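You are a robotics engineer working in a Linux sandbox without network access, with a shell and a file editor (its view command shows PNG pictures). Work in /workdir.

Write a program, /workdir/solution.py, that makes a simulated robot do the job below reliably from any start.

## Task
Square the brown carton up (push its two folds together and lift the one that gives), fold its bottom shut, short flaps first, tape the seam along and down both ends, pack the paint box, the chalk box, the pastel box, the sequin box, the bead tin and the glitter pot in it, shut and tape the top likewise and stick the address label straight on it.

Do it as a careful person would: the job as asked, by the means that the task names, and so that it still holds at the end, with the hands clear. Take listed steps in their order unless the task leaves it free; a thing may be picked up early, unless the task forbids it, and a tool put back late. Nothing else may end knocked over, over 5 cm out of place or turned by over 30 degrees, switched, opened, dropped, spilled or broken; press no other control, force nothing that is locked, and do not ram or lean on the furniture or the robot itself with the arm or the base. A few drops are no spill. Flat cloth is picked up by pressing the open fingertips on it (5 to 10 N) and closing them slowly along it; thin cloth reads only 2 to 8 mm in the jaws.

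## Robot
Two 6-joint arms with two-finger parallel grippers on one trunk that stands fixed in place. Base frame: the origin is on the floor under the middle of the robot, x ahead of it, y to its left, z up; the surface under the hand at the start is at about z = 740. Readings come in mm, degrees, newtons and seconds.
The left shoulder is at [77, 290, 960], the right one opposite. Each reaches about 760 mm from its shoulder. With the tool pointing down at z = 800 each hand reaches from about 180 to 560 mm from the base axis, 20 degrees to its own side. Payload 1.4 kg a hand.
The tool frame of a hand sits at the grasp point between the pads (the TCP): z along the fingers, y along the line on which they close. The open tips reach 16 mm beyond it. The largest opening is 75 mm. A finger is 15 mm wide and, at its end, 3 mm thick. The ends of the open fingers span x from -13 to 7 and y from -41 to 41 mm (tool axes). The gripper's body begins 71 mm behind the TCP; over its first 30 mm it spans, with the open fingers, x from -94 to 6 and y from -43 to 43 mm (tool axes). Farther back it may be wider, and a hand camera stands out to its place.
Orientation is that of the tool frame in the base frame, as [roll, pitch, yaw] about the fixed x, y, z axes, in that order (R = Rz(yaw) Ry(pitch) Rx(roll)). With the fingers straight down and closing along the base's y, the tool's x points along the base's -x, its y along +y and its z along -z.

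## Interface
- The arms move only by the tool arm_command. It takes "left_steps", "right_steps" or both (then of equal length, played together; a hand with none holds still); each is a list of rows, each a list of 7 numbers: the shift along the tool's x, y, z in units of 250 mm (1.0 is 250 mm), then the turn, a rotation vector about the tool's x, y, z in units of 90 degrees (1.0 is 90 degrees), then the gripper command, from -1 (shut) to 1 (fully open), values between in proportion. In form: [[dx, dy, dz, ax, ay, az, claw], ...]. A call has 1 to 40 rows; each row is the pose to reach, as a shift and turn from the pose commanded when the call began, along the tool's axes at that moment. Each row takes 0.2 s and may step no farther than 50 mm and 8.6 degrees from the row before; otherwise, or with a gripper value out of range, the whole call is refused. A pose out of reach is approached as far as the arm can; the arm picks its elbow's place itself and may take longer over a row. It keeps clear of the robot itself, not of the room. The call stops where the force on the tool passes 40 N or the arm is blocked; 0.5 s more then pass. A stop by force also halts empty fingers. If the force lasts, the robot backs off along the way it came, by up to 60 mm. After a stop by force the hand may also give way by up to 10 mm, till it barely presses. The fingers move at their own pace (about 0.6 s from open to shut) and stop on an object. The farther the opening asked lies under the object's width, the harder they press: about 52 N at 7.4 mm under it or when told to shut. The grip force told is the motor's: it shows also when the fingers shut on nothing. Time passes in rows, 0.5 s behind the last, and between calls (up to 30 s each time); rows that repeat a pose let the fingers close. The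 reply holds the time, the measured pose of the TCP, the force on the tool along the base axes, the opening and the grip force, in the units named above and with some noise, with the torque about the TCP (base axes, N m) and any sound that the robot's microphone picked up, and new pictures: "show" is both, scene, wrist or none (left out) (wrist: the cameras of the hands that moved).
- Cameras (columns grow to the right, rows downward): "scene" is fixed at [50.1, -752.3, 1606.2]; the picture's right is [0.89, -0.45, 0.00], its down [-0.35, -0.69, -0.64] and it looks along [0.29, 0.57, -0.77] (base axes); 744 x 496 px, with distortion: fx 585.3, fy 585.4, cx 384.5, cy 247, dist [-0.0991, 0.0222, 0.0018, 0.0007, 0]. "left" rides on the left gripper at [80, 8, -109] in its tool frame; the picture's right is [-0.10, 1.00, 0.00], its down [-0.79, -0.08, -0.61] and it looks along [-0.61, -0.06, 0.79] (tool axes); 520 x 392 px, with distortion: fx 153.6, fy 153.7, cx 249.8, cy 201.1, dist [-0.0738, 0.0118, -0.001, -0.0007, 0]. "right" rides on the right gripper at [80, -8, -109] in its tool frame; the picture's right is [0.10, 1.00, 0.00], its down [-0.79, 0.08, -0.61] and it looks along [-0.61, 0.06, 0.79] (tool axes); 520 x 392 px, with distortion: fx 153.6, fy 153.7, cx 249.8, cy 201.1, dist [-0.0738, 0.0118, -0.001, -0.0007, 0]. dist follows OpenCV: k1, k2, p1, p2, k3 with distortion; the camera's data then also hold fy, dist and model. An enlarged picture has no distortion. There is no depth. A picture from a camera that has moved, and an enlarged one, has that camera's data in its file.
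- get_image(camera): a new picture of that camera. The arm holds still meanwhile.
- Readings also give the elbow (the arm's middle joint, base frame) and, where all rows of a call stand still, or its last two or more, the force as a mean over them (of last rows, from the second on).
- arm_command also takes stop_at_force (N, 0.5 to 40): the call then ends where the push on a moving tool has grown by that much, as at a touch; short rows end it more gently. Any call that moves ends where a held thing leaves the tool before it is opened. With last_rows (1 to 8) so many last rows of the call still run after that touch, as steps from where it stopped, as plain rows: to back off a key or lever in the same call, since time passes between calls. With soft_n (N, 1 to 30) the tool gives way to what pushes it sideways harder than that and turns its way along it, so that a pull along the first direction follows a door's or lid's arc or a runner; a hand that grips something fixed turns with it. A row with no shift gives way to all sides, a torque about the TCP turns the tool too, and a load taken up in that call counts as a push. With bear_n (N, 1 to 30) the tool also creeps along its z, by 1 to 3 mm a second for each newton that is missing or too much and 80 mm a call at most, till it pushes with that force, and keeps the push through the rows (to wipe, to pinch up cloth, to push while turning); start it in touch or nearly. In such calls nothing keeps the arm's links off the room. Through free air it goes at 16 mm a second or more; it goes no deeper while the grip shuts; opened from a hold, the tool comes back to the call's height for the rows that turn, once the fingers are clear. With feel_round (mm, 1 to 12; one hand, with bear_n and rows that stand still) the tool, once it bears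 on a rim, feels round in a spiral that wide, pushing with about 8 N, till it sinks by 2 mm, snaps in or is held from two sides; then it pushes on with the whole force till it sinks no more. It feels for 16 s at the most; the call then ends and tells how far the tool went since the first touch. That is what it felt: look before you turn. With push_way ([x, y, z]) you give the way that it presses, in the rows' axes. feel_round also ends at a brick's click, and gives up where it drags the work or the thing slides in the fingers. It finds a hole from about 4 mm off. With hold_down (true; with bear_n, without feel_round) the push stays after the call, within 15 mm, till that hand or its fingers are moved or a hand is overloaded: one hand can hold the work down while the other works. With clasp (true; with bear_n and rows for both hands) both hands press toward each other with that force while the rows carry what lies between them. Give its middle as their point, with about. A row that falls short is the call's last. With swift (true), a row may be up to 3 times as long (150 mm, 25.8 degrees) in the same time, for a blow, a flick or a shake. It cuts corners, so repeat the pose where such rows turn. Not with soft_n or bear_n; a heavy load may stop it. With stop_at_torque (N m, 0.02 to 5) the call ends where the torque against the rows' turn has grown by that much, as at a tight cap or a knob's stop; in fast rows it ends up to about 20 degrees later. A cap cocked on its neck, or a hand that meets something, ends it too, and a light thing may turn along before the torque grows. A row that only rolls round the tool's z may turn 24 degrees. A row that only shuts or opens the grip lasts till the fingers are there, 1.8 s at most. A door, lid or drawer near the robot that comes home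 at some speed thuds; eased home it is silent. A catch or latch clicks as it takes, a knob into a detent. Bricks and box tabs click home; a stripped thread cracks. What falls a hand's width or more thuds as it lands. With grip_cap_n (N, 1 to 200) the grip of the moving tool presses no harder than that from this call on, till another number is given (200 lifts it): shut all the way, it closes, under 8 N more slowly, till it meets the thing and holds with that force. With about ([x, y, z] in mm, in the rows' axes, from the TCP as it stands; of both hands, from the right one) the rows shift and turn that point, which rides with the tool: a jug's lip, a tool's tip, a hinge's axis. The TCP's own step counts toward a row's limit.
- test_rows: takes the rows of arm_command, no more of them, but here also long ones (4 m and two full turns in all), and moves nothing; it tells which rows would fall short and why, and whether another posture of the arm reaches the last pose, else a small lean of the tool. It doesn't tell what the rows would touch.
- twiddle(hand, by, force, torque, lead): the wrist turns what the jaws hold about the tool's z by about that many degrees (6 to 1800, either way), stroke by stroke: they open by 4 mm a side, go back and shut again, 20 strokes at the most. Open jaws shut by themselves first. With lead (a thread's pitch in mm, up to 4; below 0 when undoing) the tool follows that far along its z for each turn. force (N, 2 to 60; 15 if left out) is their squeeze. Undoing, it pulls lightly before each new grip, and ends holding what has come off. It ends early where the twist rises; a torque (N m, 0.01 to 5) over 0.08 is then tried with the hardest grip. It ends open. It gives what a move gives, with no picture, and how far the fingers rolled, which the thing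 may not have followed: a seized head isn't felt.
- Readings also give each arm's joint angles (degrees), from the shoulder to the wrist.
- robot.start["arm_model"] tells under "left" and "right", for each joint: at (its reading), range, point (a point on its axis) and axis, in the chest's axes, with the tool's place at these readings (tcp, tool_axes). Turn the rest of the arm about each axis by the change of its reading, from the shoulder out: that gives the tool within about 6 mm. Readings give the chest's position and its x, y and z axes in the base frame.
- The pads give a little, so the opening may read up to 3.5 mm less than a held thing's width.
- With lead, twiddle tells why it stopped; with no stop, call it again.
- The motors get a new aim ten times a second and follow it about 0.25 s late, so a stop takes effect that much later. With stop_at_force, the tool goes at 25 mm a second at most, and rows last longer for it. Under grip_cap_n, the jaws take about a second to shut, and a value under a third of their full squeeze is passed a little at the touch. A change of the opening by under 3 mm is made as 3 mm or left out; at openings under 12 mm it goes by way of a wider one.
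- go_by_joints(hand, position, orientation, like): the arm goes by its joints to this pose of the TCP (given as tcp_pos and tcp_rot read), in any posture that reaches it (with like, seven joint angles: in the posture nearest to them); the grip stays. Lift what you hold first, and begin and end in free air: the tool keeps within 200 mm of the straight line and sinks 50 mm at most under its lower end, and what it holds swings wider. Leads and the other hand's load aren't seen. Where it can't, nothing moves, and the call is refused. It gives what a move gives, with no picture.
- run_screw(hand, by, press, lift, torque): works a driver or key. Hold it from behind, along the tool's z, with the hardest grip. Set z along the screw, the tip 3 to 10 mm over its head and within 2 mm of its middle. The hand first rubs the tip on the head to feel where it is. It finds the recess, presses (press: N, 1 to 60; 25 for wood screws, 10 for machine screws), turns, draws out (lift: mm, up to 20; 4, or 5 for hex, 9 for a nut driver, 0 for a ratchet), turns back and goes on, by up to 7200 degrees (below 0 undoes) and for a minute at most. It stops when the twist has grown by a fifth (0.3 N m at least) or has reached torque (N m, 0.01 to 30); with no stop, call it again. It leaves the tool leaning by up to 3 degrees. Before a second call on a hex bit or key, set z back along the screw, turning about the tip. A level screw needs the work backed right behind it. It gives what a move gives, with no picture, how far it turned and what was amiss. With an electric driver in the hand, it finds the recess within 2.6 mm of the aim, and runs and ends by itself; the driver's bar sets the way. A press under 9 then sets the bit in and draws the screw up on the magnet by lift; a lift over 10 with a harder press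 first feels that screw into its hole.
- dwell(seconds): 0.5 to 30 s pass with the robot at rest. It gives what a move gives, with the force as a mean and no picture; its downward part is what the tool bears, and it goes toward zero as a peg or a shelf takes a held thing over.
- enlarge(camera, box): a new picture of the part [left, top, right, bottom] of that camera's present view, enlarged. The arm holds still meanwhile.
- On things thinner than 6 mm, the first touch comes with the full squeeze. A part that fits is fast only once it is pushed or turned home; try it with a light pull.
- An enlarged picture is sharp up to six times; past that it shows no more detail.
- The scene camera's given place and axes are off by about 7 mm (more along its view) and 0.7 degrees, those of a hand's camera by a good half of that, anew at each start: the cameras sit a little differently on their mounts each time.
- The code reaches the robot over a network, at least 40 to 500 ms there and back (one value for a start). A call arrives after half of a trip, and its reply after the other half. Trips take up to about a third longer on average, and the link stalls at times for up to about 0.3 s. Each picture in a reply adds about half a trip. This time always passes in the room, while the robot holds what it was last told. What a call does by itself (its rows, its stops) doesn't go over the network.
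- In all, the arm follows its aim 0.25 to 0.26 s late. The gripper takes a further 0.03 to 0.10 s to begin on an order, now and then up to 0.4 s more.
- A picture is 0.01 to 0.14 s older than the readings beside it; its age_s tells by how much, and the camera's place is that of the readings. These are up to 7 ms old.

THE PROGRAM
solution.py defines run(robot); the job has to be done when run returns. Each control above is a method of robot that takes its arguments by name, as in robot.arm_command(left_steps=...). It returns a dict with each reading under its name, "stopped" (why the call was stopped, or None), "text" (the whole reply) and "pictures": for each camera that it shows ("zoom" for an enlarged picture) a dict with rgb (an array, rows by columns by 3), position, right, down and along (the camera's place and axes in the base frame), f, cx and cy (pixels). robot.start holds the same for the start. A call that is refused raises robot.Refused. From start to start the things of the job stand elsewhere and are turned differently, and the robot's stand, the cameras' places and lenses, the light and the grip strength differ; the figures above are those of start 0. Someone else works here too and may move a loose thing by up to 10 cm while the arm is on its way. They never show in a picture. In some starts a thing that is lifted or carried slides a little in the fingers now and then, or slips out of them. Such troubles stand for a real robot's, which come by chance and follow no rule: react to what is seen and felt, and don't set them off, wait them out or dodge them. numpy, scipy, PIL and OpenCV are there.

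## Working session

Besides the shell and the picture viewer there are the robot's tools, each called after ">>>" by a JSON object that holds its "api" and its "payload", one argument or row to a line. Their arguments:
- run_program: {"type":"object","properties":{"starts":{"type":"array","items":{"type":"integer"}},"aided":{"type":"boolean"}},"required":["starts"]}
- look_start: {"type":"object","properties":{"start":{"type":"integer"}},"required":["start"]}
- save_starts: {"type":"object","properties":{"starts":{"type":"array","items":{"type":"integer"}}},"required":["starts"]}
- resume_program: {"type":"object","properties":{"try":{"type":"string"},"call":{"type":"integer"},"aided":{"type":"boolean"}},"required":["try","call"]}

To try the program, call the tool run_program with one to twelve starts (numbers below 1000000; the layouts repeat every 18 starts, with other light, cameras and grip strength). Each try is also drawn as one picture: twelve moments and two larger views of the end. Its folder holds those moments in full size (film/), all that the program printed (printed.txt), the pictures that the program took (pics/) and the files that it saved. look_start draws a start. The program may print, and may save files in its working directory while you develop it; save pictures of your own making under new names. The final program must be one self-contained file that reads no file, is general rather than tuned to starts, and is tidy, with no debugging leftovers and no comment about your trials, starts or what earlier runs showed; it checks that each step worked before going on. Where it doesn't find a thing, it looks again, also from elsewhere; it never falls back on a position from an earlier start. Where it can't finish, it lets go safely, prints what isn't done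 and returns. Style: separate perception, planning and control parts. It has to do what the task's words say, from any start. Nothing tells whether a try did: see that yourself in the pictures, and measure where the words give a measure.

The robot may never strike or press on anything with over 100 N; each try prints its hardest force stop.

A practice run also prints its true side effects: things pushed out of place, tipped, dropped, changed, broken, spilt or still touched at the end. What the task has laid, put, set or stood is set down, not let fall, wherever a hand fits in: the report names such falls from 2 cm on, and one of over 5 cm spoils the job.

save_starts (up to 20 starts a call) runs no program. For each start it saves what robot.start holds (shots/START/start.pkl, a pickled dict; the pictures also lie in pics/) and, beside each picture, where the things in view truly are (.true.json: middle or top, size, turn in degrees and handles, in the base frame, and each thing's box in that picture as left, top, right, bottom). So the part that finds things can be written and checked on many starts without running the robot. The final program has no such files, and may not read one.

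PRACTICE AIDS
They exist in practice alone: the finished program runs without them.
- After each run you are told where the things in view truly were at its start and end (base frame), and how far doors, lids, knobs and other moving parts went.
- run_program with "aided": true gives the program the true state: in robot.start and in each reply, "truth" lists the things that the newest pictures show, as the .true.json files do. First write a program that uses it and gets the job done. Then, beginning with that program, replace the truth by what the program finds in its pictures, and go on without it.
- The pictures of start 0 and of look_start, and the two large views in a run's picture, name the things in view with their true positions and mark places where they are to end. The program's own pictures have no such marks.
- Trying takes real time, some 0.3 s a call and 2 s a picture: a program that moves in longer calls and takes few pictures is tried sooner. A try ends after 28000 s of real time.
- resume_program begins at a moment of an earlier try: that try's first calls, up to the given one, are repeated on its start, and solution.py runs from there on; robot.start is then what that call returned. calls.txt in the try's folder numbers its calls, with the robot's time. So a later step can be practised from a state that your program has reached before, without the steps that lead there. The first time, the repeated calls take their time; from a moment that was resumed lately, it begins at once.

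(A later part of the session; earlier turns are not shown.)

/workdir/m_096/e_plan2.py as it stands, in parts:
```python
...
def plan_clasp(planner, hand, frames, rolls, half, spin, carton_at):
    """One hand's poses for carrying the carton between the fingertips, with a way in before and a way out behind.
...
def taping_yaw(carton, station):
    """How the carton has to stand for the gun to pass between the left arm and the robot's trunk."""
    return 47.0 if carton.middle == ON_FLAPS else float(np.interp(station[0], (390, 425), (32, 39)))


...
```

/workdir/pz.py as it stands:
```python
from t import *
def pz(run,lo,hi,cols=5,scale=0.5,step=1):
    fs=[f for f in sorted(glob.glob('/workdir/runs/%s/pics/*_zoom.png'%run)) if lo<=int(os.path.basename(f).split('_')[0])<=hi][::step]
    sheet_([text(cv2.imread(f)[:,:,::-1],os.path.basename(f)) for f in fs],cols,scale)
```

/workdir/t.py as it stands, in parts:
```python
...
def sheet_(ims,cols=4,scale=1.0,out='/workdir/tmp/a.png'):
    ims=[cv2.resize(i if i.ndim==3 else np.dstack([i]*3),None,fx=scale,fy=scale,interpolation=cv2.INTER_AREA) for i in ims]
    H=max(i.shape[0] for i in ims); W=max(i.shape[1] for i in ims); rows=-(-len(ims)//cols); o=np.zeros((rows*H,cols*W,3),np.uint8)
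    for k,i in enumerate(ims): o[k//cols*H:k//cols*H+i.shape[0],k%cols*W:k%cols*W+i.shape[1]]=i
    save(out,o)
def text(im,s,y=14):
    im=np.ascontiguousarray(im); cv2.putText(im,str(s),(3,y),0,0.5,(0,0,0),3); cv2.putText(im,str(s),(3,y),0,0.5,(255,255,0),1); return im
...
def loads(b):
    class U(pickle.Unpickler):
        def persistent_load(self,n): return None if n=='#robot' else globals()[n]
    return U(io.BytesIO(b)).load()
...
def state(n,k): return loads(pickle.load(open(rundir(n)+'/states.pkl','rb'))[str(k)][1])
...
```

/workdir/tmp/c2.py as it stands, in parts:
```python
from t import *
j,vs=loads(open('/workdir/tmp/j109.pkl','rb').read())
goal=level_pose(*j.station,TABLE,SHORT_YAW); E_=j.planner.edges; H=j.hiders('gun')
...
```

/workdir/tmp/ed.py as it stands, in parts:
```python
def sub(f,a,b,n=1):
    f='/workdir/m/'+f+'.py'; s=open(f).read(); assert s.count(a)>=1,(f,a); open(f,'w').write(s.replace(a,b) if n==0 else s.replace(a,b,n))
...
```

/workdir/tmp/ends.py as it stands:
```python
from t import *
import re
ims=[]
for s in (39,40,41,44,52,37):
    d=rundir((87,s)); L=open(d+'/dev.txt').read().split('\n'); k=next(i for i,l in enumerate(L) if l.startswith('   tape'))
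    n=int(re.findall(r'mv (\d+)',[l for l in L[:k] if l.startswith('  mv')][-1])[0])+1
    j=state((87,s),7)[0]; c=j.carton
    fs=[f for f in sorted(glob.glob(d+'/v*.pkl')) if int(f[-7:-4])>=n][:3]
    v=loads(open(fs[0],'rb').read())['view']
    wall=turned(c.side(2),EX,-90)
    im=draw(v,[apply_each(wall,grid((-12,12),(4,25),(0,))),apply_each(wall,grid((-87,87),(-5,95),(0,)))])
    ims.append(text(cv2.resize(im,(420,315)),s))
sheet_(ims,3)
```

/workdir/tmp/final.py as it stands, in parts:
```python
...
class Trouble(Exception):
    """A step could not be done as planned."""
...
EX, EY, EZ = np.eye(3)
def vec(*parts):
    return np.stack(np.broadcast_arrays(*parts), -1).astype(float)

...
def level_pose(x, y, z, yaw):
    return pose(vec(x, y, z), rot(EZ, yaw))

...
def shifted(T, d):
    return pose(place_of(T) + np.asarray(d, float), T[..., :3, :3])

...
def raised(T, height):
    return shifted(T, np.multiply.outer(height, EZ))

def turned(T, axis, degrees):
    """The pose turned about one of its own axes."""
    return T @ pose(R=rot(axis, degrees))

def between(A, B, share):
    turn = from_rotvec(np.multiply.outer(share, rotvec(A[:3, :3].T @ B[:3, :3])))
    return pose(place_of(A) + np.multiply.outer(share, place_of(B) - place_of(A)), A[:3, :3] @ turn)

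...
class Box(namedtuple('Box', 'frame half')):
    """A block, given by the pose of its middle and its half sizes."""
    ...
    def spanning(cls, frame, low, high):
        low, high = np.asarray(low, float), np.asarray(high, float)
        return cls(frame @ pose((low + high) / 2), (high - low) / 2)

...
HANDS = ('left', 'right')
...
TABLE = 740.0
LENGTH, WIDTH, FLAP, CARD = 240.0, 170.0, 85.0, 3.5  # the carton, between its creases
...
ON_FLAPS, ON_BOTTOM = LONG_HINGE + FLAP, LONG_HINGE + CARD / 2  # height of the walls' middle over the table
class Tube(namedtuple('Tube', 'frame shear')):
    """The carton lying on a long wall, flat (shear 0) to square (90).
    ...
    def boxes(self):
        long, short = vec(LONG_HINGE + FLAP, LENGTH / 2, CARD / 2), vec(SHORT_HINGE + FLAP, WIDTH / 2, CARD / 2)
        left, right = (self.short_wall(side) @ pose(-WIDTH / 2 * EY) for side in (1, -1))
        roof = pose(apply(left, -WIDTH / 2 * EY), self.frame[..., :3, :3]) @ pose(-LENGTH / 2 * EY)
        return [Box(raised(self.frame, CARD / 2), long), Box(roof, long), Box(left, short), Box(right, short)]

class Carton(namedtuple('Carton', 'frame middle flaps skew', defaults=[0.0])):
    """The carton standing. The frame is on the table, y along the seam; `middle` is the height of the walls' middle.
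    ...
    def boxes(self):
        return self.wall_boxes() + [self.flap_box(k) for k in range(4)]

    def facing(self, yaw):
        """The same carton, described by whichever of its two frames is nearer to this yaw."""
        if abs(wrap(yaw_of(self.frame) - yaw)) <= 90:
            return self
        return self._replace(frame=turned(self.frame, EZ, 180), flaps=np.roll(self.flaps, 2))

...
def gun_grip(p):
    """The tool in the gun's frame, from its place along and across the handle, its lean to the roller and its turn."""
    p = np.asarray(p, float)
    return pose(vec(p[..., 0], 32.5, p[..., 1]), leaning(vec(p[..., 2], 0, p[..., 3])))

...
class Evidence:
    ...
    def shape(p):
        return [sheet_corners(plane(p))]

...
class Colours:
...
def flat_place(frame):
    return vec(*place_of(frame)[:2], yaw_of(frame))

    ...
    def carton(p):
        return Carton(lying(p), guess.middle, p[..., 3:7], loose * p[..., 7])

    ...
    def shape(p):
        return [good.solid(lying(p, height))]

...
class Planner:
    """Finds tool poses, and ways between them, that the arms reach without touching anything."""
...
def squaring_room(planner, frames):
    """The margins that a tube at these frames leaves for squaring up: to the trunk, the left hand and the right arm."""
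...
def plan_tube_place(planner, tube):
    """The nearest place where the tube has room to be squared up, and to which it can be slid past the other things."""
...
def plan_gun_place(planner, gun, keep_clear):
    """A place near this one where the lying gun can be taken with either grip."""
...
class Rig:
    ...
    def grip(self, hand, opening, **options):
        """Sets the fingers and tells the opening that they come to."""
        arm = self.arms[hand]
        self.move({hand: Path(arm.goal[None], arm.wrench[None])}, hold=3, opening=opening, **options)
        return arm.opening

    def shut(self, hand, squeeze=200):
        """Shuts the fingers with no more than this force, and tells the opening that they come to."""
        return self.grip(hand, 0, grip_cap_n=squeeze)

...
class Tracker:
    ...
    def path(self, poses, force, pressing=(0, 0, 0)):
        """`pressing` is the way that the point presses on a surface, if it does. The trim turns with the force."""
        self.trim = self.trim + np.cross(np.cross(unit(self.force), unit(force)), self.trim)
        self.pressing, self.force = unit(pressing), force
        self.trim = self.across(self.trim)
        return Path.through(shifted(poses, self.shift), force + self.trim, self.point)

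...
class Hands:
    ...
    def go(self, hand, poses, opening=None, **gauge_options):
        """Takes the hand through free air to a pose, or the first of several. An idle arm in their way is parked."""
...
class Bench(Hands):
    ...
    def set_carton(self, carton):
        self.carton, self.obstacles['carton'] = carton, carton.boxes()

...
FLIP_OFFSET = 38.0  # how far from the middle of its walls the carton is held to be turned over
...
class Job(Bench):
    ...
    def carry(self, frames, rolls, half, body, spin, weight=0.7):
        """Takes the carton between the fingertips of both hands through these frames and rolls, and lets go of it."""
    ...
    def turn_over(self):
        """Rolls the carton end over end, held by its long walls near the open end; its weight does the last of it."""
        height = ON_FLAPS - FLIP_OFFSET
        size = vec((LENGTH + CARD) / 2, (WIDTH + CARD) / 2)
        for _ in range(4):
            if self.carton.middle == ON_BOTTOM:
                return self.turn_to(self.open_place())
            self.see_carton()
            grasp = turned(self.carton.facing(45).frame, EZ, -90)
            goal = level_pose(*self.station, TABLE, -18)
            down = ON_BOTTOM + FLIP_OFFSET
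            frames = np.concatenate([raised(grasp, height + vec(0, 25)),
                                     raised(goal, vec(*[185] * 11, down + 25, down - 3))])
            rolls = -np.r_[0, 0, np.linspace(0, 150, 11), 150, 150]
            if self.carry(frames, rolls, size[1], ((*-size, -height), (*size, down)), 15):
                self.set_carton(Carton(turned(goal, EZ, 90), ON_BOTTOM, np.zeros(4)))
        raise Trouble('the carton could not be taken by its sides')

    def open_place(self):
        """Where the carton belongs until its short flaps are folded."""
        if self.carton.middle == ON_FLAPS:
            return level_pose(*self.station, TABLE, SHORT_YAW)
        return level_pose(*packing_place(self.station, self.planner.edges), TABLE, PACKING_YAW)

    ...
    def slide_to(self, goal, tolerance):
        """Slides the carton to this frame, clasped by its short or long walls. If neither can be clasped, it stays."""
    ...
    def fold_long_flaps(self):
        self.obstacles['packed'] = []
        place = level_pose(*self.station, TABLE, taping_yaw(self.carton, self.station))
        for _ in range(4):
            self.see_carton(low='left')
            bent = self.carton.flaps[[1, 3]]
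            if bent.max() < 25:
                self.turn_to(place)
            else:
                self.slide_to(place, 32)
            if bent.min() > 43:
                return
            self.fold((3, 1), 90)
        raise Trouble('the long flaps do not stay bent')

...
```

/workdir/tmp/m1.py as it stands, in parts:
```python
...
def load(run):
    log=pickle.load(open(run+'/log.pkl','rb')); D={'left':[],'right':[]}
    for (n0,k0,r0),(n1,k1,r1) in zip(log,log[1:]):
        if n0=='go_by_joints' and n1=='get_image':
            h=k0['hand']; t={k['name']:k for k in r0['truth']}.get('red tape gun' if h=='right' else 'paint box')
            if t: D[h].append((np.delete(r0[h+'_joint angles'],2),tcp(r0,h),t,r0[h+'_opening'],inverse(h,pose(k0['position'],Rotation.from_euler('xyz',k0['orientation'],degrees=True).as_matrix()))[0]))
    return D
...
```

View /workdir/tmp/a.png

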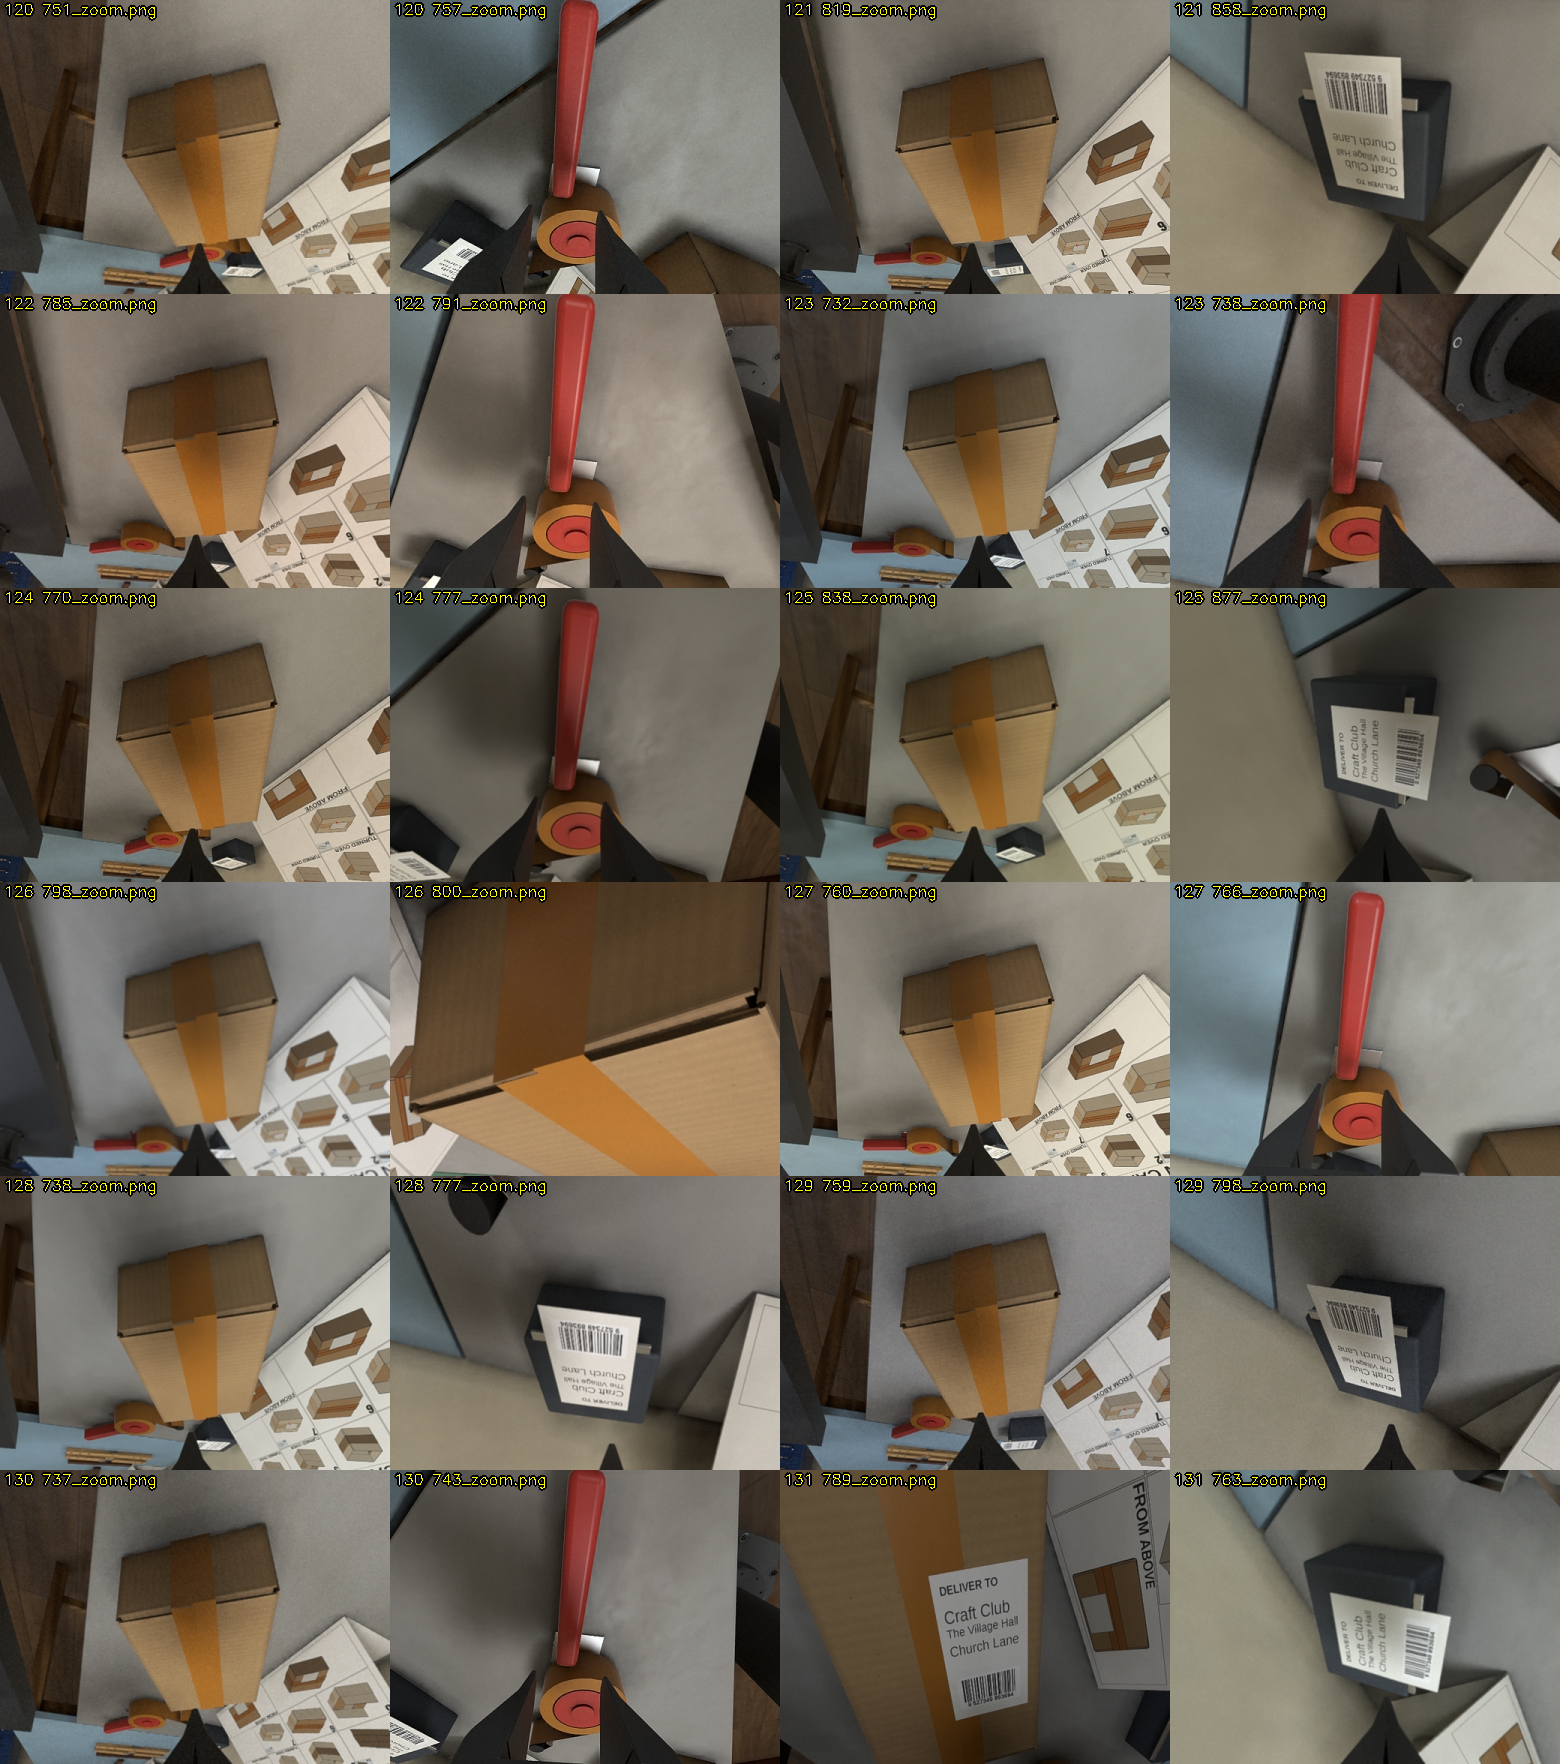

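```bash
cd /workdir && cat >> ends.py <<'E'
def _pics(n):
    for d in sorted(glob.glob('/workdir/runs/%03d_start*'%n),key=lambda d:int(d.split('start')[1])):
        fs=sorted(glob.glob(d+'/pics/*_zoom.png'),key=lambda f:int(os.path.basename(f).split('_')[0]))
        yield d.split('start')[1],fs,[json.load(open(f[:-3]+'json')) for f in fs]
def _im(s,f,w):
    im=cv2.imread(f)[:,:,::-1]; k=w/max(im.shape[:2]); return text(cv2.resize(im,None,fx=k,fy=k,interpolation=cv2.INTER_AREA),s+' '+os.path.basename(f)[:3])
def walls(n,both=True,w=260,cols=6):
    ims=[]
    for s,fs,ps in _pics(n):
        k=[i for i,p in enumerate(ps[:-1]) if p['along'][2]>-0.75 and p['along'][1]<-0.15 and p['position'][1]>100 and ps[i+1]['position'][2]<1000 and ps[i+1]['position'][1]<-120 and ps[i+1]['along'][1]>0]
        if k: ims+=[_im(s,fs[i],w) for i in (k[-1],k[-1]+1)[0 if both else 1:]]
    sheet_(ims,cols,1.0)
E
timeout 120 ./py - <<'E'
from ends import *
walls(97)
from pz import *
import shutil; shutil.copy('/workdir/tmp/a.png','/workdir/tmp/b.png')
pz('097_start130',545,640,cols=6,scale=0.5)
E
```

```text
(no output)
```

View /workdir/tmp/b.png

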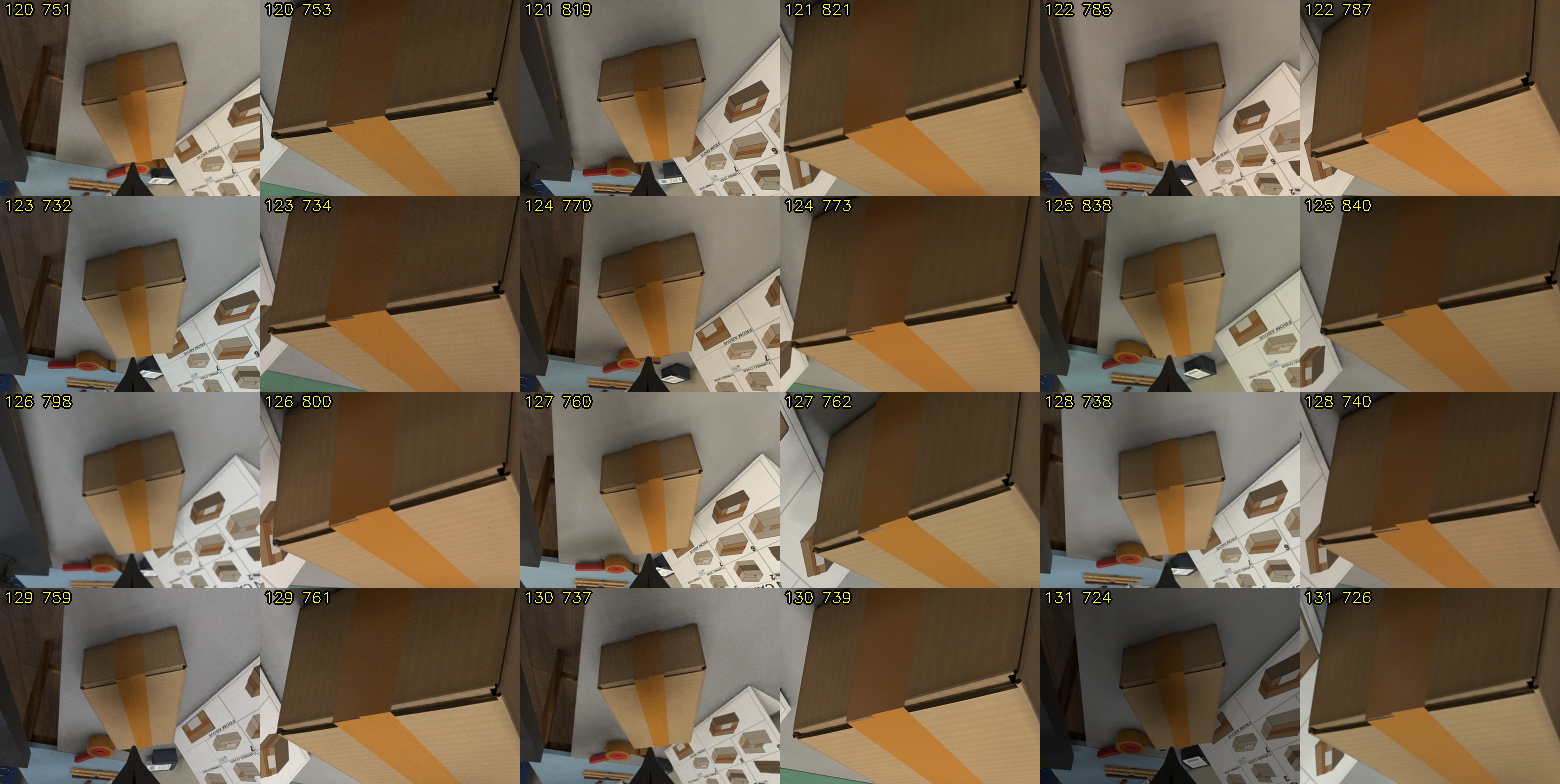

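View /workdir/tmp/a.png

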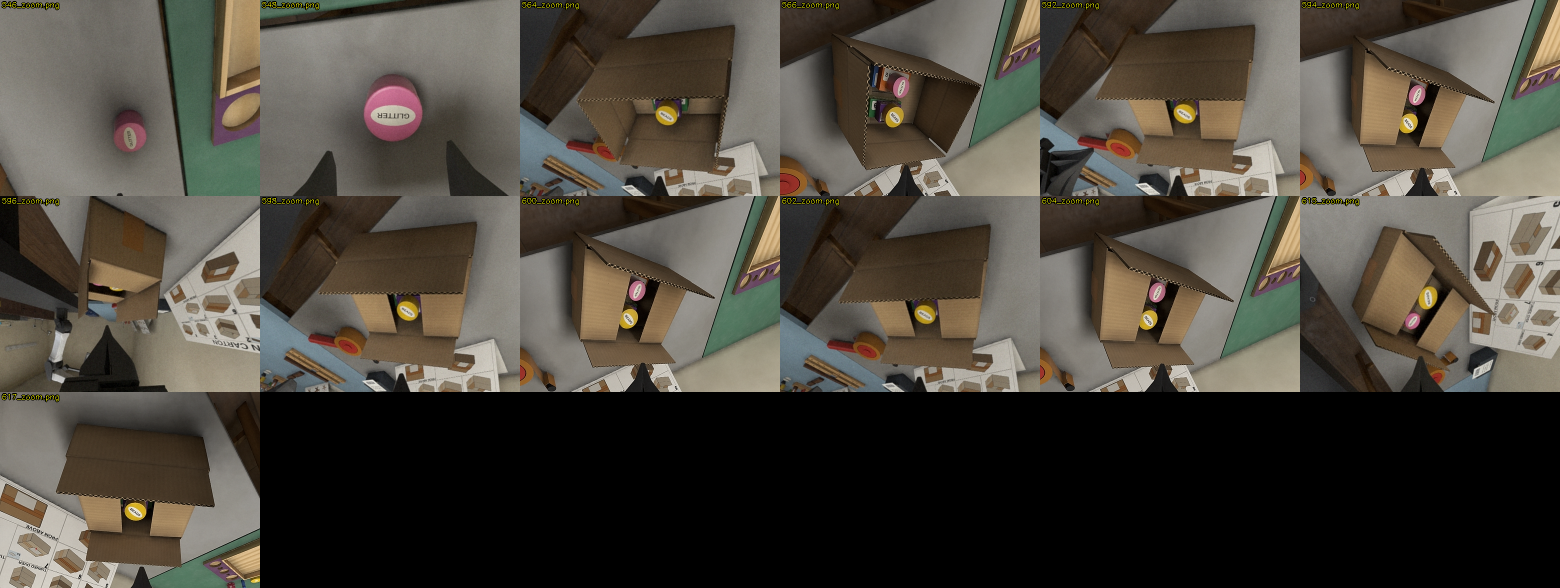

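```bash
cd /workdir && cat > exp/drop.py <<'E'

_lay_gun = Job.lay_gun
def lay_gun(self, place):
    if self.tape_laid and not getattr(self, 'dropped', 0):
        self.dropped = 1
        self.go('right', raised(level_pose(0, 0, 0, 0) @ shifted(turned(place, EZ, -25), vec(20, 70, 0)) @ gun_grip(self.grip), vec(40, 0)))
        self.rig.grip('right', 52); self.rig.shut('right')
        raise Trouble('staged drop')
    _lay_gun(self, place)
Job.lay_gun = lay_gun
E
R="94.100:6:9" ./mk exp/drop.py
```

```text
resume 094_start100 263
12:58:37
```

>>> {"api": "resume_program", "payload": {
  "try": "094_start100",
  "call": 263,
  "aided": true
}}

```text
start 100: the program ran to its end; ended at 974 s after 171 calls; force stops 0; side effects: none; picture: runs/098_start100/film.png
truly, at the start (base frame, mm): brown carton middle [398.0, 20.0, 742.0], turned -90.0 degrees; paint box middle [433.0, 220.0, 754.0], turned -3.0 degrees; brown carton inside top [353.0, 20.0, 828.0], turned -90.0 degrees; chalk box middle [358.0, 409.0, 751.0], turned 3.0 degrees; pastel box middle [310.0, 254.0, 750.0], turned 59.0 degrees; sequin box middle [439.0, 323.0, 752.0], turned -130.0 degrees; bead tin middle [565.0, 347.0, 752.0], turned 28.0 degrees; glitter pot middle [623.0, 232.0, 756.0], turned 4.0 degrees; address label middle [653.0, -410.0, 815.0], turned -90.0 degrees; brown carton front bottom flap middle [304.0, 20.0, 742.0], turned to 0.0 degrees (shut 90.0, open 0.0); brown carton left bottom flap middle [308.0, 55.0, 749.0], turned to 0.0 degrees (shut 90.0, open 0.0); brown carton back bottom flap middle [304.0, -150.0, 752.0], turned to 0.0 degrees (shut 90.0, open 0.0); brown carton left wall middle [398.0, 55.0, 749.0], turned to 2.0 degrees (shut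 90.0, open 0.0); brown carton back wall middle [398.0, -150.0, 752.0], turned to 178.0 degrees (shut 90.0, open 0.0); brown carton front top flap middle [492.0, 20.0, 742.0], turned to 0.0 degrees (shut 90.0, open 0.0); brown carton left top flap middle [488.0, 55.0, 749.0], turned to 0.0 degrees (shut 90.0, open 0.0)
truly, at the end (base frame, mm): brown carton middle [338.0, -30.0, 876.0], turned -51.0 degrees; paint box middle [433.0, 220.0, 754.0], turned -3.0 degrees; brown carton inside top [405.0, 25.0, 921.0], turned -51.0 degrees; chalk box middle [358.0, 409.0, 751.0], turned 3.0 degrees; pastel box middle [310.0, 254.0, 750.0], turned 59.0 degrees; sequin box middle [439.0, 323.0, 752.0], turned -130.0 degrees; bead tin middle [565.0, 347.0, 752.0], turned 28.0 degrees; glitter pot middle [623.0, 232.0, 756.0], turned 4.0 degrees; address label middle [653.0, -410.0, 815.0], turned -90.0 degrees; brown carton front bottom flap middle [371.0, -3.0, 927.0], turned to 90.2 degrees (shut 90.0, open 0.0); brown carton left bottom flap middle [356.0, 82.0, 923.0], turned to 90.0 degrees (shut 90.0, open 0.0); brown carton left wall middle [330.0, 117.0, 876.0], turned to 87.8 degrees (shut 90.0, open 0.0); brown carton right bottom flap middle [458.0, -38.0, 923.0], turned to 90.0 degrees (shut 90.0, open 0.0); brown carton back bottom flap middle [443.0, 47.0, 927.0], turned to 90.2 degrees (shut 90.0, open 0.0); brown carton right wall middle [484.0, -72.0, 876.0], turned to 87.8 degrees (shut 90.0, open 0.0); brown carton back wall middle [476.0, 75.0, 876.0], turned to 92.2 degrees (shut 90.0, open 0.0)
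truly, parts that move: brown carton front bottom flap turns from 90 (shut) to 0 (open) degrees: 0 at the start, -1.6 to 90.3 on the way, 90.2 at the end; brown carton left bottom flap turns from 90 (shut) to 0 (open) degrees: 0 at the start, 0 to 145.8 on the way, 90 at the end; brown carton back bottom flap turns from 90 (shut) to 0 (open) degrees: 0 at the start, -1.5 to 90.3 on the way, 90.2 at the end; brown carton left wall turns from 90 (shut) to 0 (open) degrees: 2 at the start, 2 to 135 on the way, 87.8 at the end; brown carton back wall turns from 90 (shut) to 0 (open) degrees: 178 at the start, 45 to 178 on the way, 92.2 at the end; brown carton front top flap turns from 90 (shut) to 0 (open) degrees: 0 at the start, 0 to 3.2 on the way, 0.6 at the end; brown carton left top flap turns from 90 (shut) to 0 (open) degrees: 0 at the start, 0 to 0.3 on the way, 0.2 at the end; brown carton back top flap turns from 90 (shut) to 0 (open) degrees: 0 at the start, -1.5 to 1.3 on the way, 1.1 at the end
Trying to tape the bottom: staged drop
Trying to turn the carton over: the right arm has no room to clasp the carton
Trying to turn the carton over: the right arm has no room to clasp the carton
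Trying to turn the carton over: the right arm has no room to clasp the carton
Trying to turn the carton over: the right arm has no room to clasp the carton
Trying to turn the carton over: the right arm has no room to clasp the carton
Trying to turn the carton over: the right arm has no room to clasp the carton
```

```bash
cd /workdir && ./final >/dev/null; grep -v "^  mv\|   roll\|     fit" runs/098_start100/dev.txt | cut -c1-220 | tail -42; grep -n "def plan_clasp" -A30 m/e_plan2.py; sed -n 64,125p m/e_plan.py
```

```text
== 6 tape the bottom  call 263 t 598 real 0
  SEE 269 carton [434.4 -39.7  46.5] [96. 67. 88. 60.] sk 0 | T90 mid [436.  -44.5 876. ] yaw 46.8 bb:53 fb:53 lb:89 lt:0 lw:88 rb:89
  SEE 281 carton [434.2 -43.9  46.6] [90. 95. 90. 92.] sk 0 | T90 mid [436. -44. 876.] yaw 47.0 bb:90 fb:90 lb:90 lw:88 rb:90
  SEE 283 gun [ 542.  -425.1   10.1] err -
  SEE 298 gun [ 490.7 -301.4   50.5] err -
   grip [-192.   -2.    3.  180.] [-194.3    4.1    2.5  180. ]
   grip [-194.3    4.1    2.5  180. ] [-194.4    4.1    3.6  180. ]
   grip [-194.4    4.1    3.6  180. ] [-194.6    4.7    3.1  180. ]
   grip [-194.6    4.7    3.1  180. ] [-195.     5.3    3.1  180. ]
  ! 350 arm_command heard: snap
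  TROUBLE 357 Trouble('staged drop') 3 ['attempt:2327', 'tape:2758', 'lay_gun:3058']
  SEE 367 carton [405.2  25.1  38.2] [90. 95. 89. 92.] sk -0 | T90 mid [407.   22.5 876. ] yaw 39.2 bb:90 fb:90 ft:1 lb:90 lt:0 lw:88 rb:90
   tape [1.0, 1.0, 1.0]
== 7 lay the tape gun aside  call 371 t 824 real 313
  SEE 375 gun [ 448.3 -142.8   66. ] err [-1.4  0.6 -0. ]
  SEE 390 gun [ 487.5 -299.4   51.4] err [-5.2  4.5  1.4]
== 8 turn the carton over  call 390 t 864 real 360
  SEE 394 carton [404.5  26.1  38.4] [90. 95. 89. 92.] sk -0 | T90 mid [407.   22.5 876. ] yaw 39.2 bb:90 fb:90 lb:90 lt:0 lw:88 rb:90
  TROUBLE 394 NoRoom('the right arm has no room to clasp the carton') 5 ['attempt:2327', 'turn_over:2483', 'carry:2432', 'plan_clasp:1444', 'solve:1209']
  SEE 402 carton [404.1  25.7  38.1] [90. 95. 89. 92.] sk 0 | T90 mid [407.   22.5 876. ] yaw 39.2 bb:90 fb:90 lb:90 lt:0 lw:88 rb:90
  TROUBLE 402 NoRoom('the right arm has no room to clasp the carton') 5 ['attempt:2327', 'turn_over:2483', 'carry:2432', 'plan_clasp:1444', 'solve:1209']
  SEE 410 carton [404.6  25.4  38.3] [90. 95. 89. 92.] sk 0 | T90 mid [407.   22.5 876. ] yaw 39.2 bb:90 fb:90 lb:90 lt:0 lw:88 rb:90
  TROUBLE 410 NoRoom('the right arm has no room to clasp the carton') 5 ['attempt:2327', 'turn_over:2483', 'carry:2432', 'plan_clasp:1444', 'solve:1209']
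  SEE 418 carton [405.6  26.   38.5] [90. 95. 89. 92.] sk -0 | T90 mid [407.   22.5 876. ] yaw 39.2 bb:90 fb:90 lb:90 lt:0 lw:88 rb:90
  TROUBLE 418 NoRoom('the right arm has no room to clasp the carton') 5 ['attempt:2327', 'turn_over:2483', 'carry:2432', 'plan_clasp:1444', 'solve:1209']
  SEE 426 carton [405.1  26.4  38.4] [90. 95. 89. 92.] sk 0 | T90 mid [407.   22.5 876. ] yaw 39.2 bb:90 fb:90 lb:90 lt:0 lw:88 rb:90
  TROUBLE 426 NoRoom('the right arm has no room to clasp the carton') 5 ['attempt:2327', 'turn_over:2483', 'carry:2432', 'plan_clasp:1444', 'solve:1209']
  SEE 434 carton [404.   25.3  38.5] [90. 95. 89. 92.] sk -0 | T90 mid [407.   22.5 876. ] yaw 39.2 bb:90 fb:90 lb:90 lt:0 lw:88 rb:90
  TROUBLE 434 NoRoom('the right arm has no room to clasp the carton') 5 ['attempt:2327', 'turn_over:2483', 'carry:2432', 'plan_clasp:1444', 'solve:1209']
== end call 434 t 974 real 493 views 34
121:def plan_clasp(planner, hand, frames, rolls, half, spin, carton_at):
122-    """One hand's poses for carrying the carton between the fingertips, with a way in before and a way out behind.
123-
124-    `frames` are level, midway between the tips and with y through them; the tips turn about that line by `rolls`.
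125-    They keep their grip only while the fingers are nearly level.
126-    """
127-    s, ends = SIDE[hand], np.r_[0, 0, np.arange(len(frames)), -1, -1]
128-    frames, rolls = frames[ends], np.asarray(rolls, float)[ends]
129-    away = np.zeros((len(ends), 3))
130-    away[[0, 1, -2, -1]] = ((0, 50 * s, 60), (0, 25 * s, 0), (0, 25 * s, 0), (0, 50 * s, 60))
131-    places = np.clip(np.arange(len(ends)) - 2, 0, len(ends) - 5) / (len(ends) - 5)
132-
133-    def build(p):
134-        ahead = sin(blend(p[:, 1:, None], np.linspace(0, 1, 4), places)[..., 0])
135-        fingers = unit(vec(ahead, -s * np.sqrt(1 - ahead ** 2), -0.235))
136-        swing = np.cross(-s * EY, fingers)
137-        swing = unit(swing) * np.degrees(np.arcsin(norm(swing)))[..., None]
138-        swing = from_rotvec(swing.reshape(-1, 3)).reshape(*ahead.shape, 3, 3)
139-        return frames @ tip_at(s * half * EY + away, swing @ aim(-s * EY, rotate(rot(EY, p[:, :1] + rolls), -EX)))
140-
141-    gauge = planner.gauge(hand, 0, touching=True, without=['carton'], boxes=carton_at(frames, rolls), other=None)
142-    return planner.solve(gauge, build, (spin, 12, 12, 12, 12), (25, 13, 13, 13, 13), 'clasp the carton')[1]
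143-
144-
145-# -------------------------------------------------------------------------------------------------------- the flaps
146-def crease_torque(angles):
147-    """N mm that it takes to fold a flap on."""
148-    return np.interp(angles, (0, 15, 90, 150), (0, 240, 360, 370))
149-
150-
151-def plan_fold(planner, hand, carton, k, angles):

class Planner:
    """Finds tool poses, and ways between them, that the arms reach without touching anything."""
    ROOM = 4.0  # degrees to be left to the joints' ends

    def __init__(self, arms):
        self.arms, self.calibration, self.obstacles, self.edges = arms, Calibration(), {}, None

    def boxes(self, without):
        return [box for name, some in self.obstacles.items() if name not in without for box in some]

    def gauge(self, hand, opening=None, touching=False, without=(), boxes=(), other=True):
        """`other`: the other arm as it stands (True), not at all (None), or at all of given tool poses."""
        arm, second = self.arms[hand], self.arms[OTHER[hand]]
        if other is not None:
            poses = second.goal[None] if other is True else other
            centres, radii = arm_balls(second.hand, inverse(second.hand, poses)[0], second.balls())
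            other = centres.reshape(-1, 3), np.tile(radii, len(poses))
        return Gauge(hand, arm.balls(opening, loaded=not touching), list(boxes) + self.boxes(without), other, touching)

    def reach(self, hand, poses):
        """The margin that these poses leave to the joints' ends and to the robot's body."""
        q, room = inverse(hand, poses)
        return min(room.min() - self.ROOM,
                   self.gauge(hand, 0, touching=True, without=self.obstacles, other=None)(q).min())

    def choose(self, gauge, build, centre, spread, cost=None, rounds=5):
        """The parameters near `centre` whose poses, build(parameters)[:, waypoint], are easiest; and their margin."""
        centre, spread = np.asarray(centre, float), np.asarray(spread, float)

        def margins(tried):
            poses = build(tried)
            q, room = inverse(gauge.hand, poses)
            return room.min(-1) - self.ROOM, gauge(q).min(-1), poses

        def merit(tried):
            room, free, poses = margins(tried)
            ease = sum(4 * np.minimum(m, 0) + 6 * np.tanh(np.maximum(m, 0) / 8) for m in (room, free))
            return ease - (((tried - centre) / spread) ** 2).sum(-1) - (cost(poses) if cost else 0)

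        best, _ = search(merit, centre, spread, rounds)
        return best, min(float(m[0]) for m in margins(best[None])[:2])

    def solve(self, gauge, build, centre, spread, what, cost=None, least=-3.0):
        """The easiest parameters and their poses; raises Trouble if even they leave too little room."""
        for widen in (1, 2):
            best, margin = self.choose(gauge, build, centre, widen * np.asarray(spread, float), cost,
                                       3 + widen * len(centre) // 2)
            if margin >= least:
                return best, build(best[None])[0]
        raise NoRoom(f'the {gauge.hand} arm has no room to {what}')

    def viewpoint(self, hand, points, sight, spread=(20, 10, 40, 50), gauge=None):
        """A tool pose from which the camera sees these points; `sight`: heading, downward pitch, distance, roll."""
        gauge = gauge or self.gauge(hand)
        middle = (points.min(0) + points.max(0)) / 2

        def build(p):
            axes = tool_axes(p[:, [0, 1, 3]])
            return pose(middle - p[:, 2:3] * axes[..., 2], axes @ rot(EY, p[:, 4]))[:, None] @ pose(-eye_of(hand))

        def hidden(poses):
```

View /workdir/runs/098_start100/film.png

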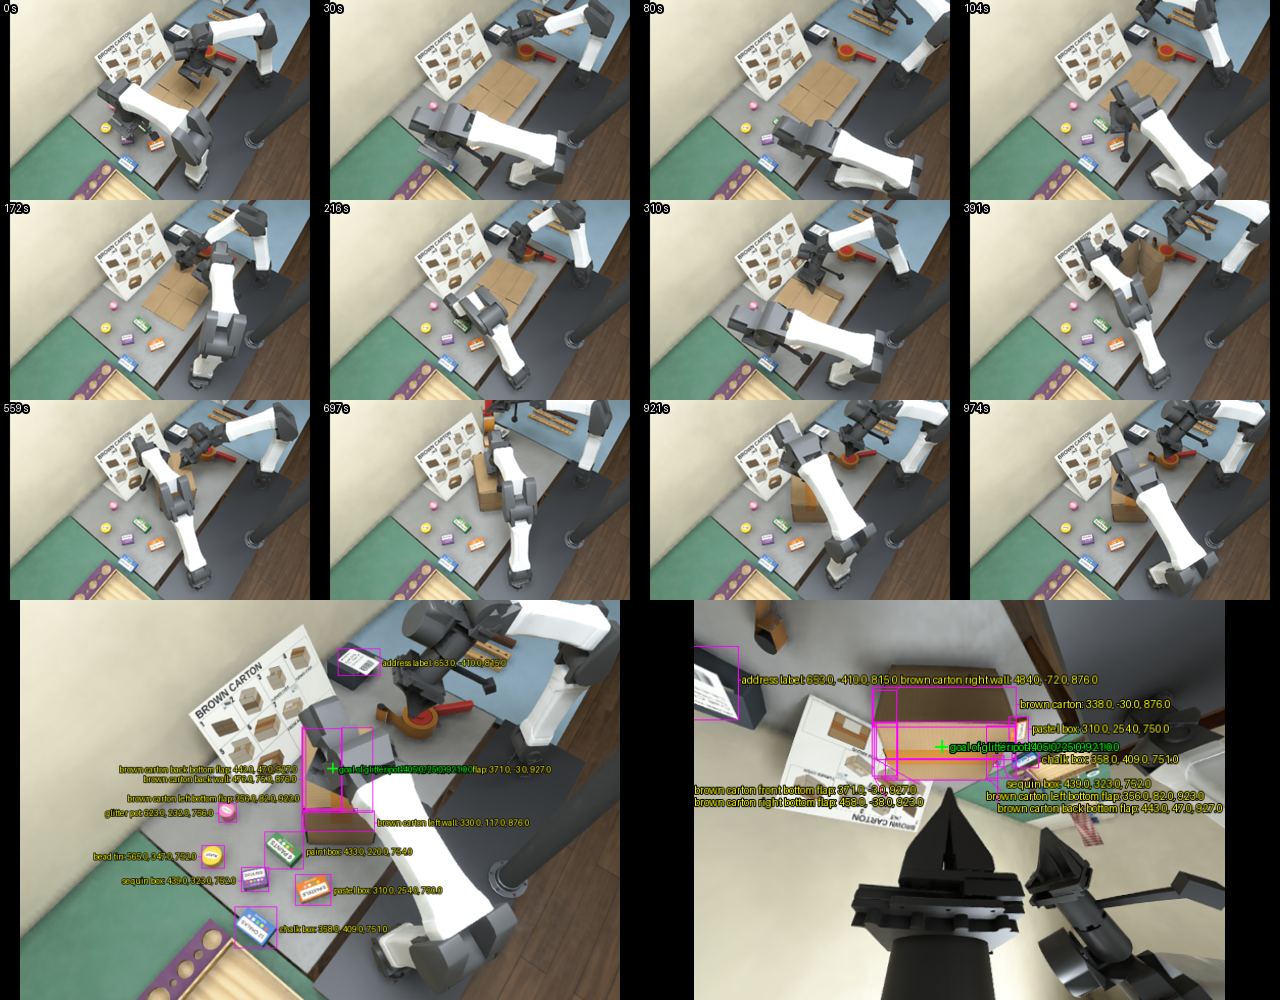

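```bash
cd /workdir && nproc && ./py - <<'E'
from ed import *
sub('h_job',"""            if self.carry(frames, rolls, size[1], ((*-size, -height), (*size, down)), 15):
                self.set_carton(Carton(turned(goal, EZ, 90), ON_BOTTOM, np.zeros(4)))
""","""            try:
                if self.carry(frames, rolls, size[1], ((*-size, -height), (*size, down)), 15):
                    self.set_carton(Carton(turned(goal, EZ, 90), ON_BOTTOM, np.zeros(4)))
            except NoRoom:
                self.slide_to(self.taping_place(), 15)
""")
sub('h_job',"""    def open_place(self):
""","""    def taping_place(self):
        return level_pose(*self.station, TABLE, taping_yaw(self.carton, self.station))

    def open_place(self):
""")
sub('h_job',"""        self.obstacles['packed'] = []
        place = level_pose(*self.station, TABLE, taping_yaw(self.carton, self.station))
""","""        self.obstacles['packed'], place = [], self.taping_place()
""")
E
grep -n "def taping_yaw" -A8 m/e_plan2.py; cat > tmp/c4.py <<'E'
from t import *
from multiprocessing import Pool
j=state((98,'100'),'e')[0]
def test(d):
    c=j.carton.facing(45)._replace(frame=level_pose(j.station[0]+d[0],j.station[1]+d[1],TABLE,d[2])); out=[]; t0=time.time()
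    goal=j.taping_place(); height=c.middle+27
    def ok(frames,rolls,half,body,spin):
        r=''
        for h in HANDS:
            try: plan_clasp(j.planner,h,frames,rolls,half,spin,lambda f,r:[Box.spanning(turned(f,EY,r),*body)]); r+='+'
            except NoRoom: r+='-'
        return r
    for turn,size in [(-90, vec(LENGTH + CARD, WIDTH + CARD) / 2),(0, vec(WIDTH + CARD, LENGTH + CARD) / 2)]:
        frames = turned(raised(between(c.frame, goal, np.r_[0, np.linspace(0, 1, 7)]), height), EZ, turn)
        out.append(ok(frames,np.zeros(8),size[1],((*-size, -height), (*size, c.top - height)),0))
    h=ON_FLAPS-FLIP_OFFSET; size=vec((LENGTH + CARD) / 2, (WIDTH + CARD) / 2); down=ON_BOTTOM+FLIP_OFFSET
    frames = np.concatenate([raised(turned(c.frame,EZ,-90), h + vec(0, 25)), raised(level_pose(*j.station, TABLE, -18), vec(*[185] * 11, down + 25, down - 3))])
    out.append(ok(frames,-np.r_[0, 0, np.linspace(0, 150, 11), 150, 150],size[1],((*-size, -h), (*size, down)),15))
    print(d,'slide long/short, flip',out,'%.0fs'%(time.time()-t0),flush=True)
print(j.station,flat_place(j.taping_place()),flush=True)
with Pool(4) as p: p.map(test,[(-20,65,38),(0,0,46),(-70,0,46),(50,0,46),(0,70,46),(0,-70,46),(0,0,30),(0,0,62)],1)
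E
OMP_NUM_THREADS=1 timeout 150 ./py tmp/c4.py
```

```text
2
273:def taping_yaw(carton, station):
274-    """How the carton has to stand for the gun to pass between the left arm and the robot's trunk."""
275-    return 47.0 if carton.middle == ON_FLAPS else float(np.interp(station[0], (390, 425), (32, 39)))
276-
277-
278-def plan_gun_grasp(planner, gun, grip):
279-    """The easiest grip near this one for the lying gun, and the margin that it leaves."""
280-    def build(p):
281-        return raised(gun @ gun_grip(grip + p * (0, 0, 1, 0))[:, None], vec(70, 0))
[425. -40.] [425. -40.  47.]
(0, 0, 46) slide long/short, flip ['++', '++', '++'] 15s
(50, 0, 46) slide long/short, flip ['++', '++', '++'] 16s
(-70, 0, 46) slide long/short, flip ['++', '++', '+-'] 24s
(-20, 65, 38) slide long/short, flip ['++', '++', '+-'] 24s
(0, -70, 46) slide long/short, flip ['++', '++', '++'] 16s
(0, 70, 46) slide long/short, flip ['++', '++', '++'] 18s
(0, 0, 62) slide long/short, flip ['++', '++', '++'] 12s
(0, 0, 30) slide long/short, flip ['++', '++', '+-'] 19s
```

```bash
cd /workdir && sed -n 160,177p m/a_geo.py; cat > tmp/c5.py <<'E'
from t import *
from multiprocessing import Pool
j,vs=loads(open('/workdir/tmp/j109.pkl','rb').read())
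t0=time.time(); cramped = squaring_room(j.planner, j.tube.frame).min() < 0
goal = plan_tube_place(j.planner, j.tube) if cramped else j.tube.frame
print(cramped,flat_place(j.tube.frame),flat_place(goal),flat_place(j.gun),j.planner.edges,flat_place(j.label),time.time()-t0,flush=True)
_choose=Planner.choose
def test(k):
    rng=np.random.default_rng(k); log=[]
    def choose(self,*a,**kw):
        r=_choose(self,*a,**kw); log.append((r[0].round(),round(r[1],1))); return r
    Planner.choose=choose
    g=goal@level_pose(*rng.normal(0,3,2),0,rng.normal(0,1)); gun=j.gun@level_pose(*rng.normal(0,3,2),0,rng.normal(0,1))
    room = [Box.spanning(g, (-70, -LENGTH / 2 - WIDTH - 35, 0), (70, 0, 100))]+(Tube(g, 2).boxes() if cramped else [])
    t0=time.time()
    try: plan_gun_place(j.planner,gun,room+j.tube.boxes()); r='ok'
    except NoRoom: r='NO'
    print(k,r,log,'%.0fs'%(time.time()-t0),flush=True)
with Pool(2) as p: p.map(test,range(10),1)
E
OMP_NUM_THREADS=1 timeout 100 ./py tmp/c5.py
```

```text
    def corners(self):
        return apply_each(self.frame, self.half * list(itertools.product((-1, 1), repeat=3)))


def search(merit, centre, spread, rounds=5, count=160, seed=0):
    """Cross-entropy search for the parameters of highest merit; gives them and their merit."""
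    random = np.random.default_rng(seed)
    best, scatter = np.asarray(centre, float), np.diag(spread).astype(float)
    mean = best
    for _ in range(rounds):
        tried = np.vstack([best, mean, mean + random.standard_normal((count, len(scatter))) @ scatter])
        merits = merit(tried)
        order = np.argsort(-merits)[:count // 8]
        best, mean = tried[order[0]], tried[order].mean(0)
        scatter = np.vstack([0.85 * (tried[order] - mean) / np.sqrt(len(order)), 0.4 * scatter])
    return best, merits[order[0]]


True [397.6 -86.4  -5.1] [ 381.8 -134.7   -9.9] [ 542.7 -443.3   22. ] Edges(near=np.float64(200.0), left=np.float64(315.0)) [ 643.6 -433.6   -7.2] 0.9175596237182617
0 ok [(array([ 388., -551.,   27.]), 5.3)] 0s
1 ok [(array([ 384., -564.,   21.]), 0.9)] 0s
2 ok [(array([ 383., -567.,   21.]), 0.7)] 0s
3 ok [(array([ 412., -507.,   41.]), 13.2)] 0s
5 ok [(array([ 405., -497.,   44.]), 15.5)] 0s
4 ok [(array([ 398., -567.,   21.]), -0.4), (array([ 396., -572.,   21.]), 0.0)] 1s
7 ok [(array([ 402., -571.,   24.]), 1.9)] 0s
6 ok [(array([ 371., -572.,   18.]), -0.7), (array([ 367., -571.,   18.]), 0.2)] 1s
8 ok [(array([ 367., -561.,   21.]), 2.5)] 0s
9 ok [(array([ 365., -552.,   21.]), 1.7)] 0s
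```

```bash
cd /workdir && ./final && awk 'length>120' solution.py | wc -l; rm -rf m_099; cp -r m m_099; cp solution.py tmp/final_099.py; diff tmp/final_096.py solution.py
```

```text
2911
13:18:27
0
2478,2479c2478,2482
<             if self.carry(frames, rolls, size[1], ((*-size, -height), (*size, down)), 15):
<                 self.set_carton(Carton(turned(goal, EZ, 90), ON_BOTTOM, np.zeros(4)))
---
>             try:
>                 if self.carry(frames, rolls, size[1], ((*-size, -height), (*size, down)), 15):
>                     self.set_carton(Carton(turned(goal, EZ, 90), ON_BOTTOM, np.zeros(4)))
>             except NoRoom:
>                 self.slide_to(self.taping_place(), 15)
2481a2485,2487
>     def taping_place(self):
>         return level_pose(*self.station, TABLE, taping_yaw(self.carton, self.station))
> 
2585,2586c2591
<         self.obstacles['packed'] = []
<         place = level_pose(*self.station, TABLE, taping_yaw(self.carton, self.station))
---
>         self.obstacles['packed'], place = [], self.taping_place()
```

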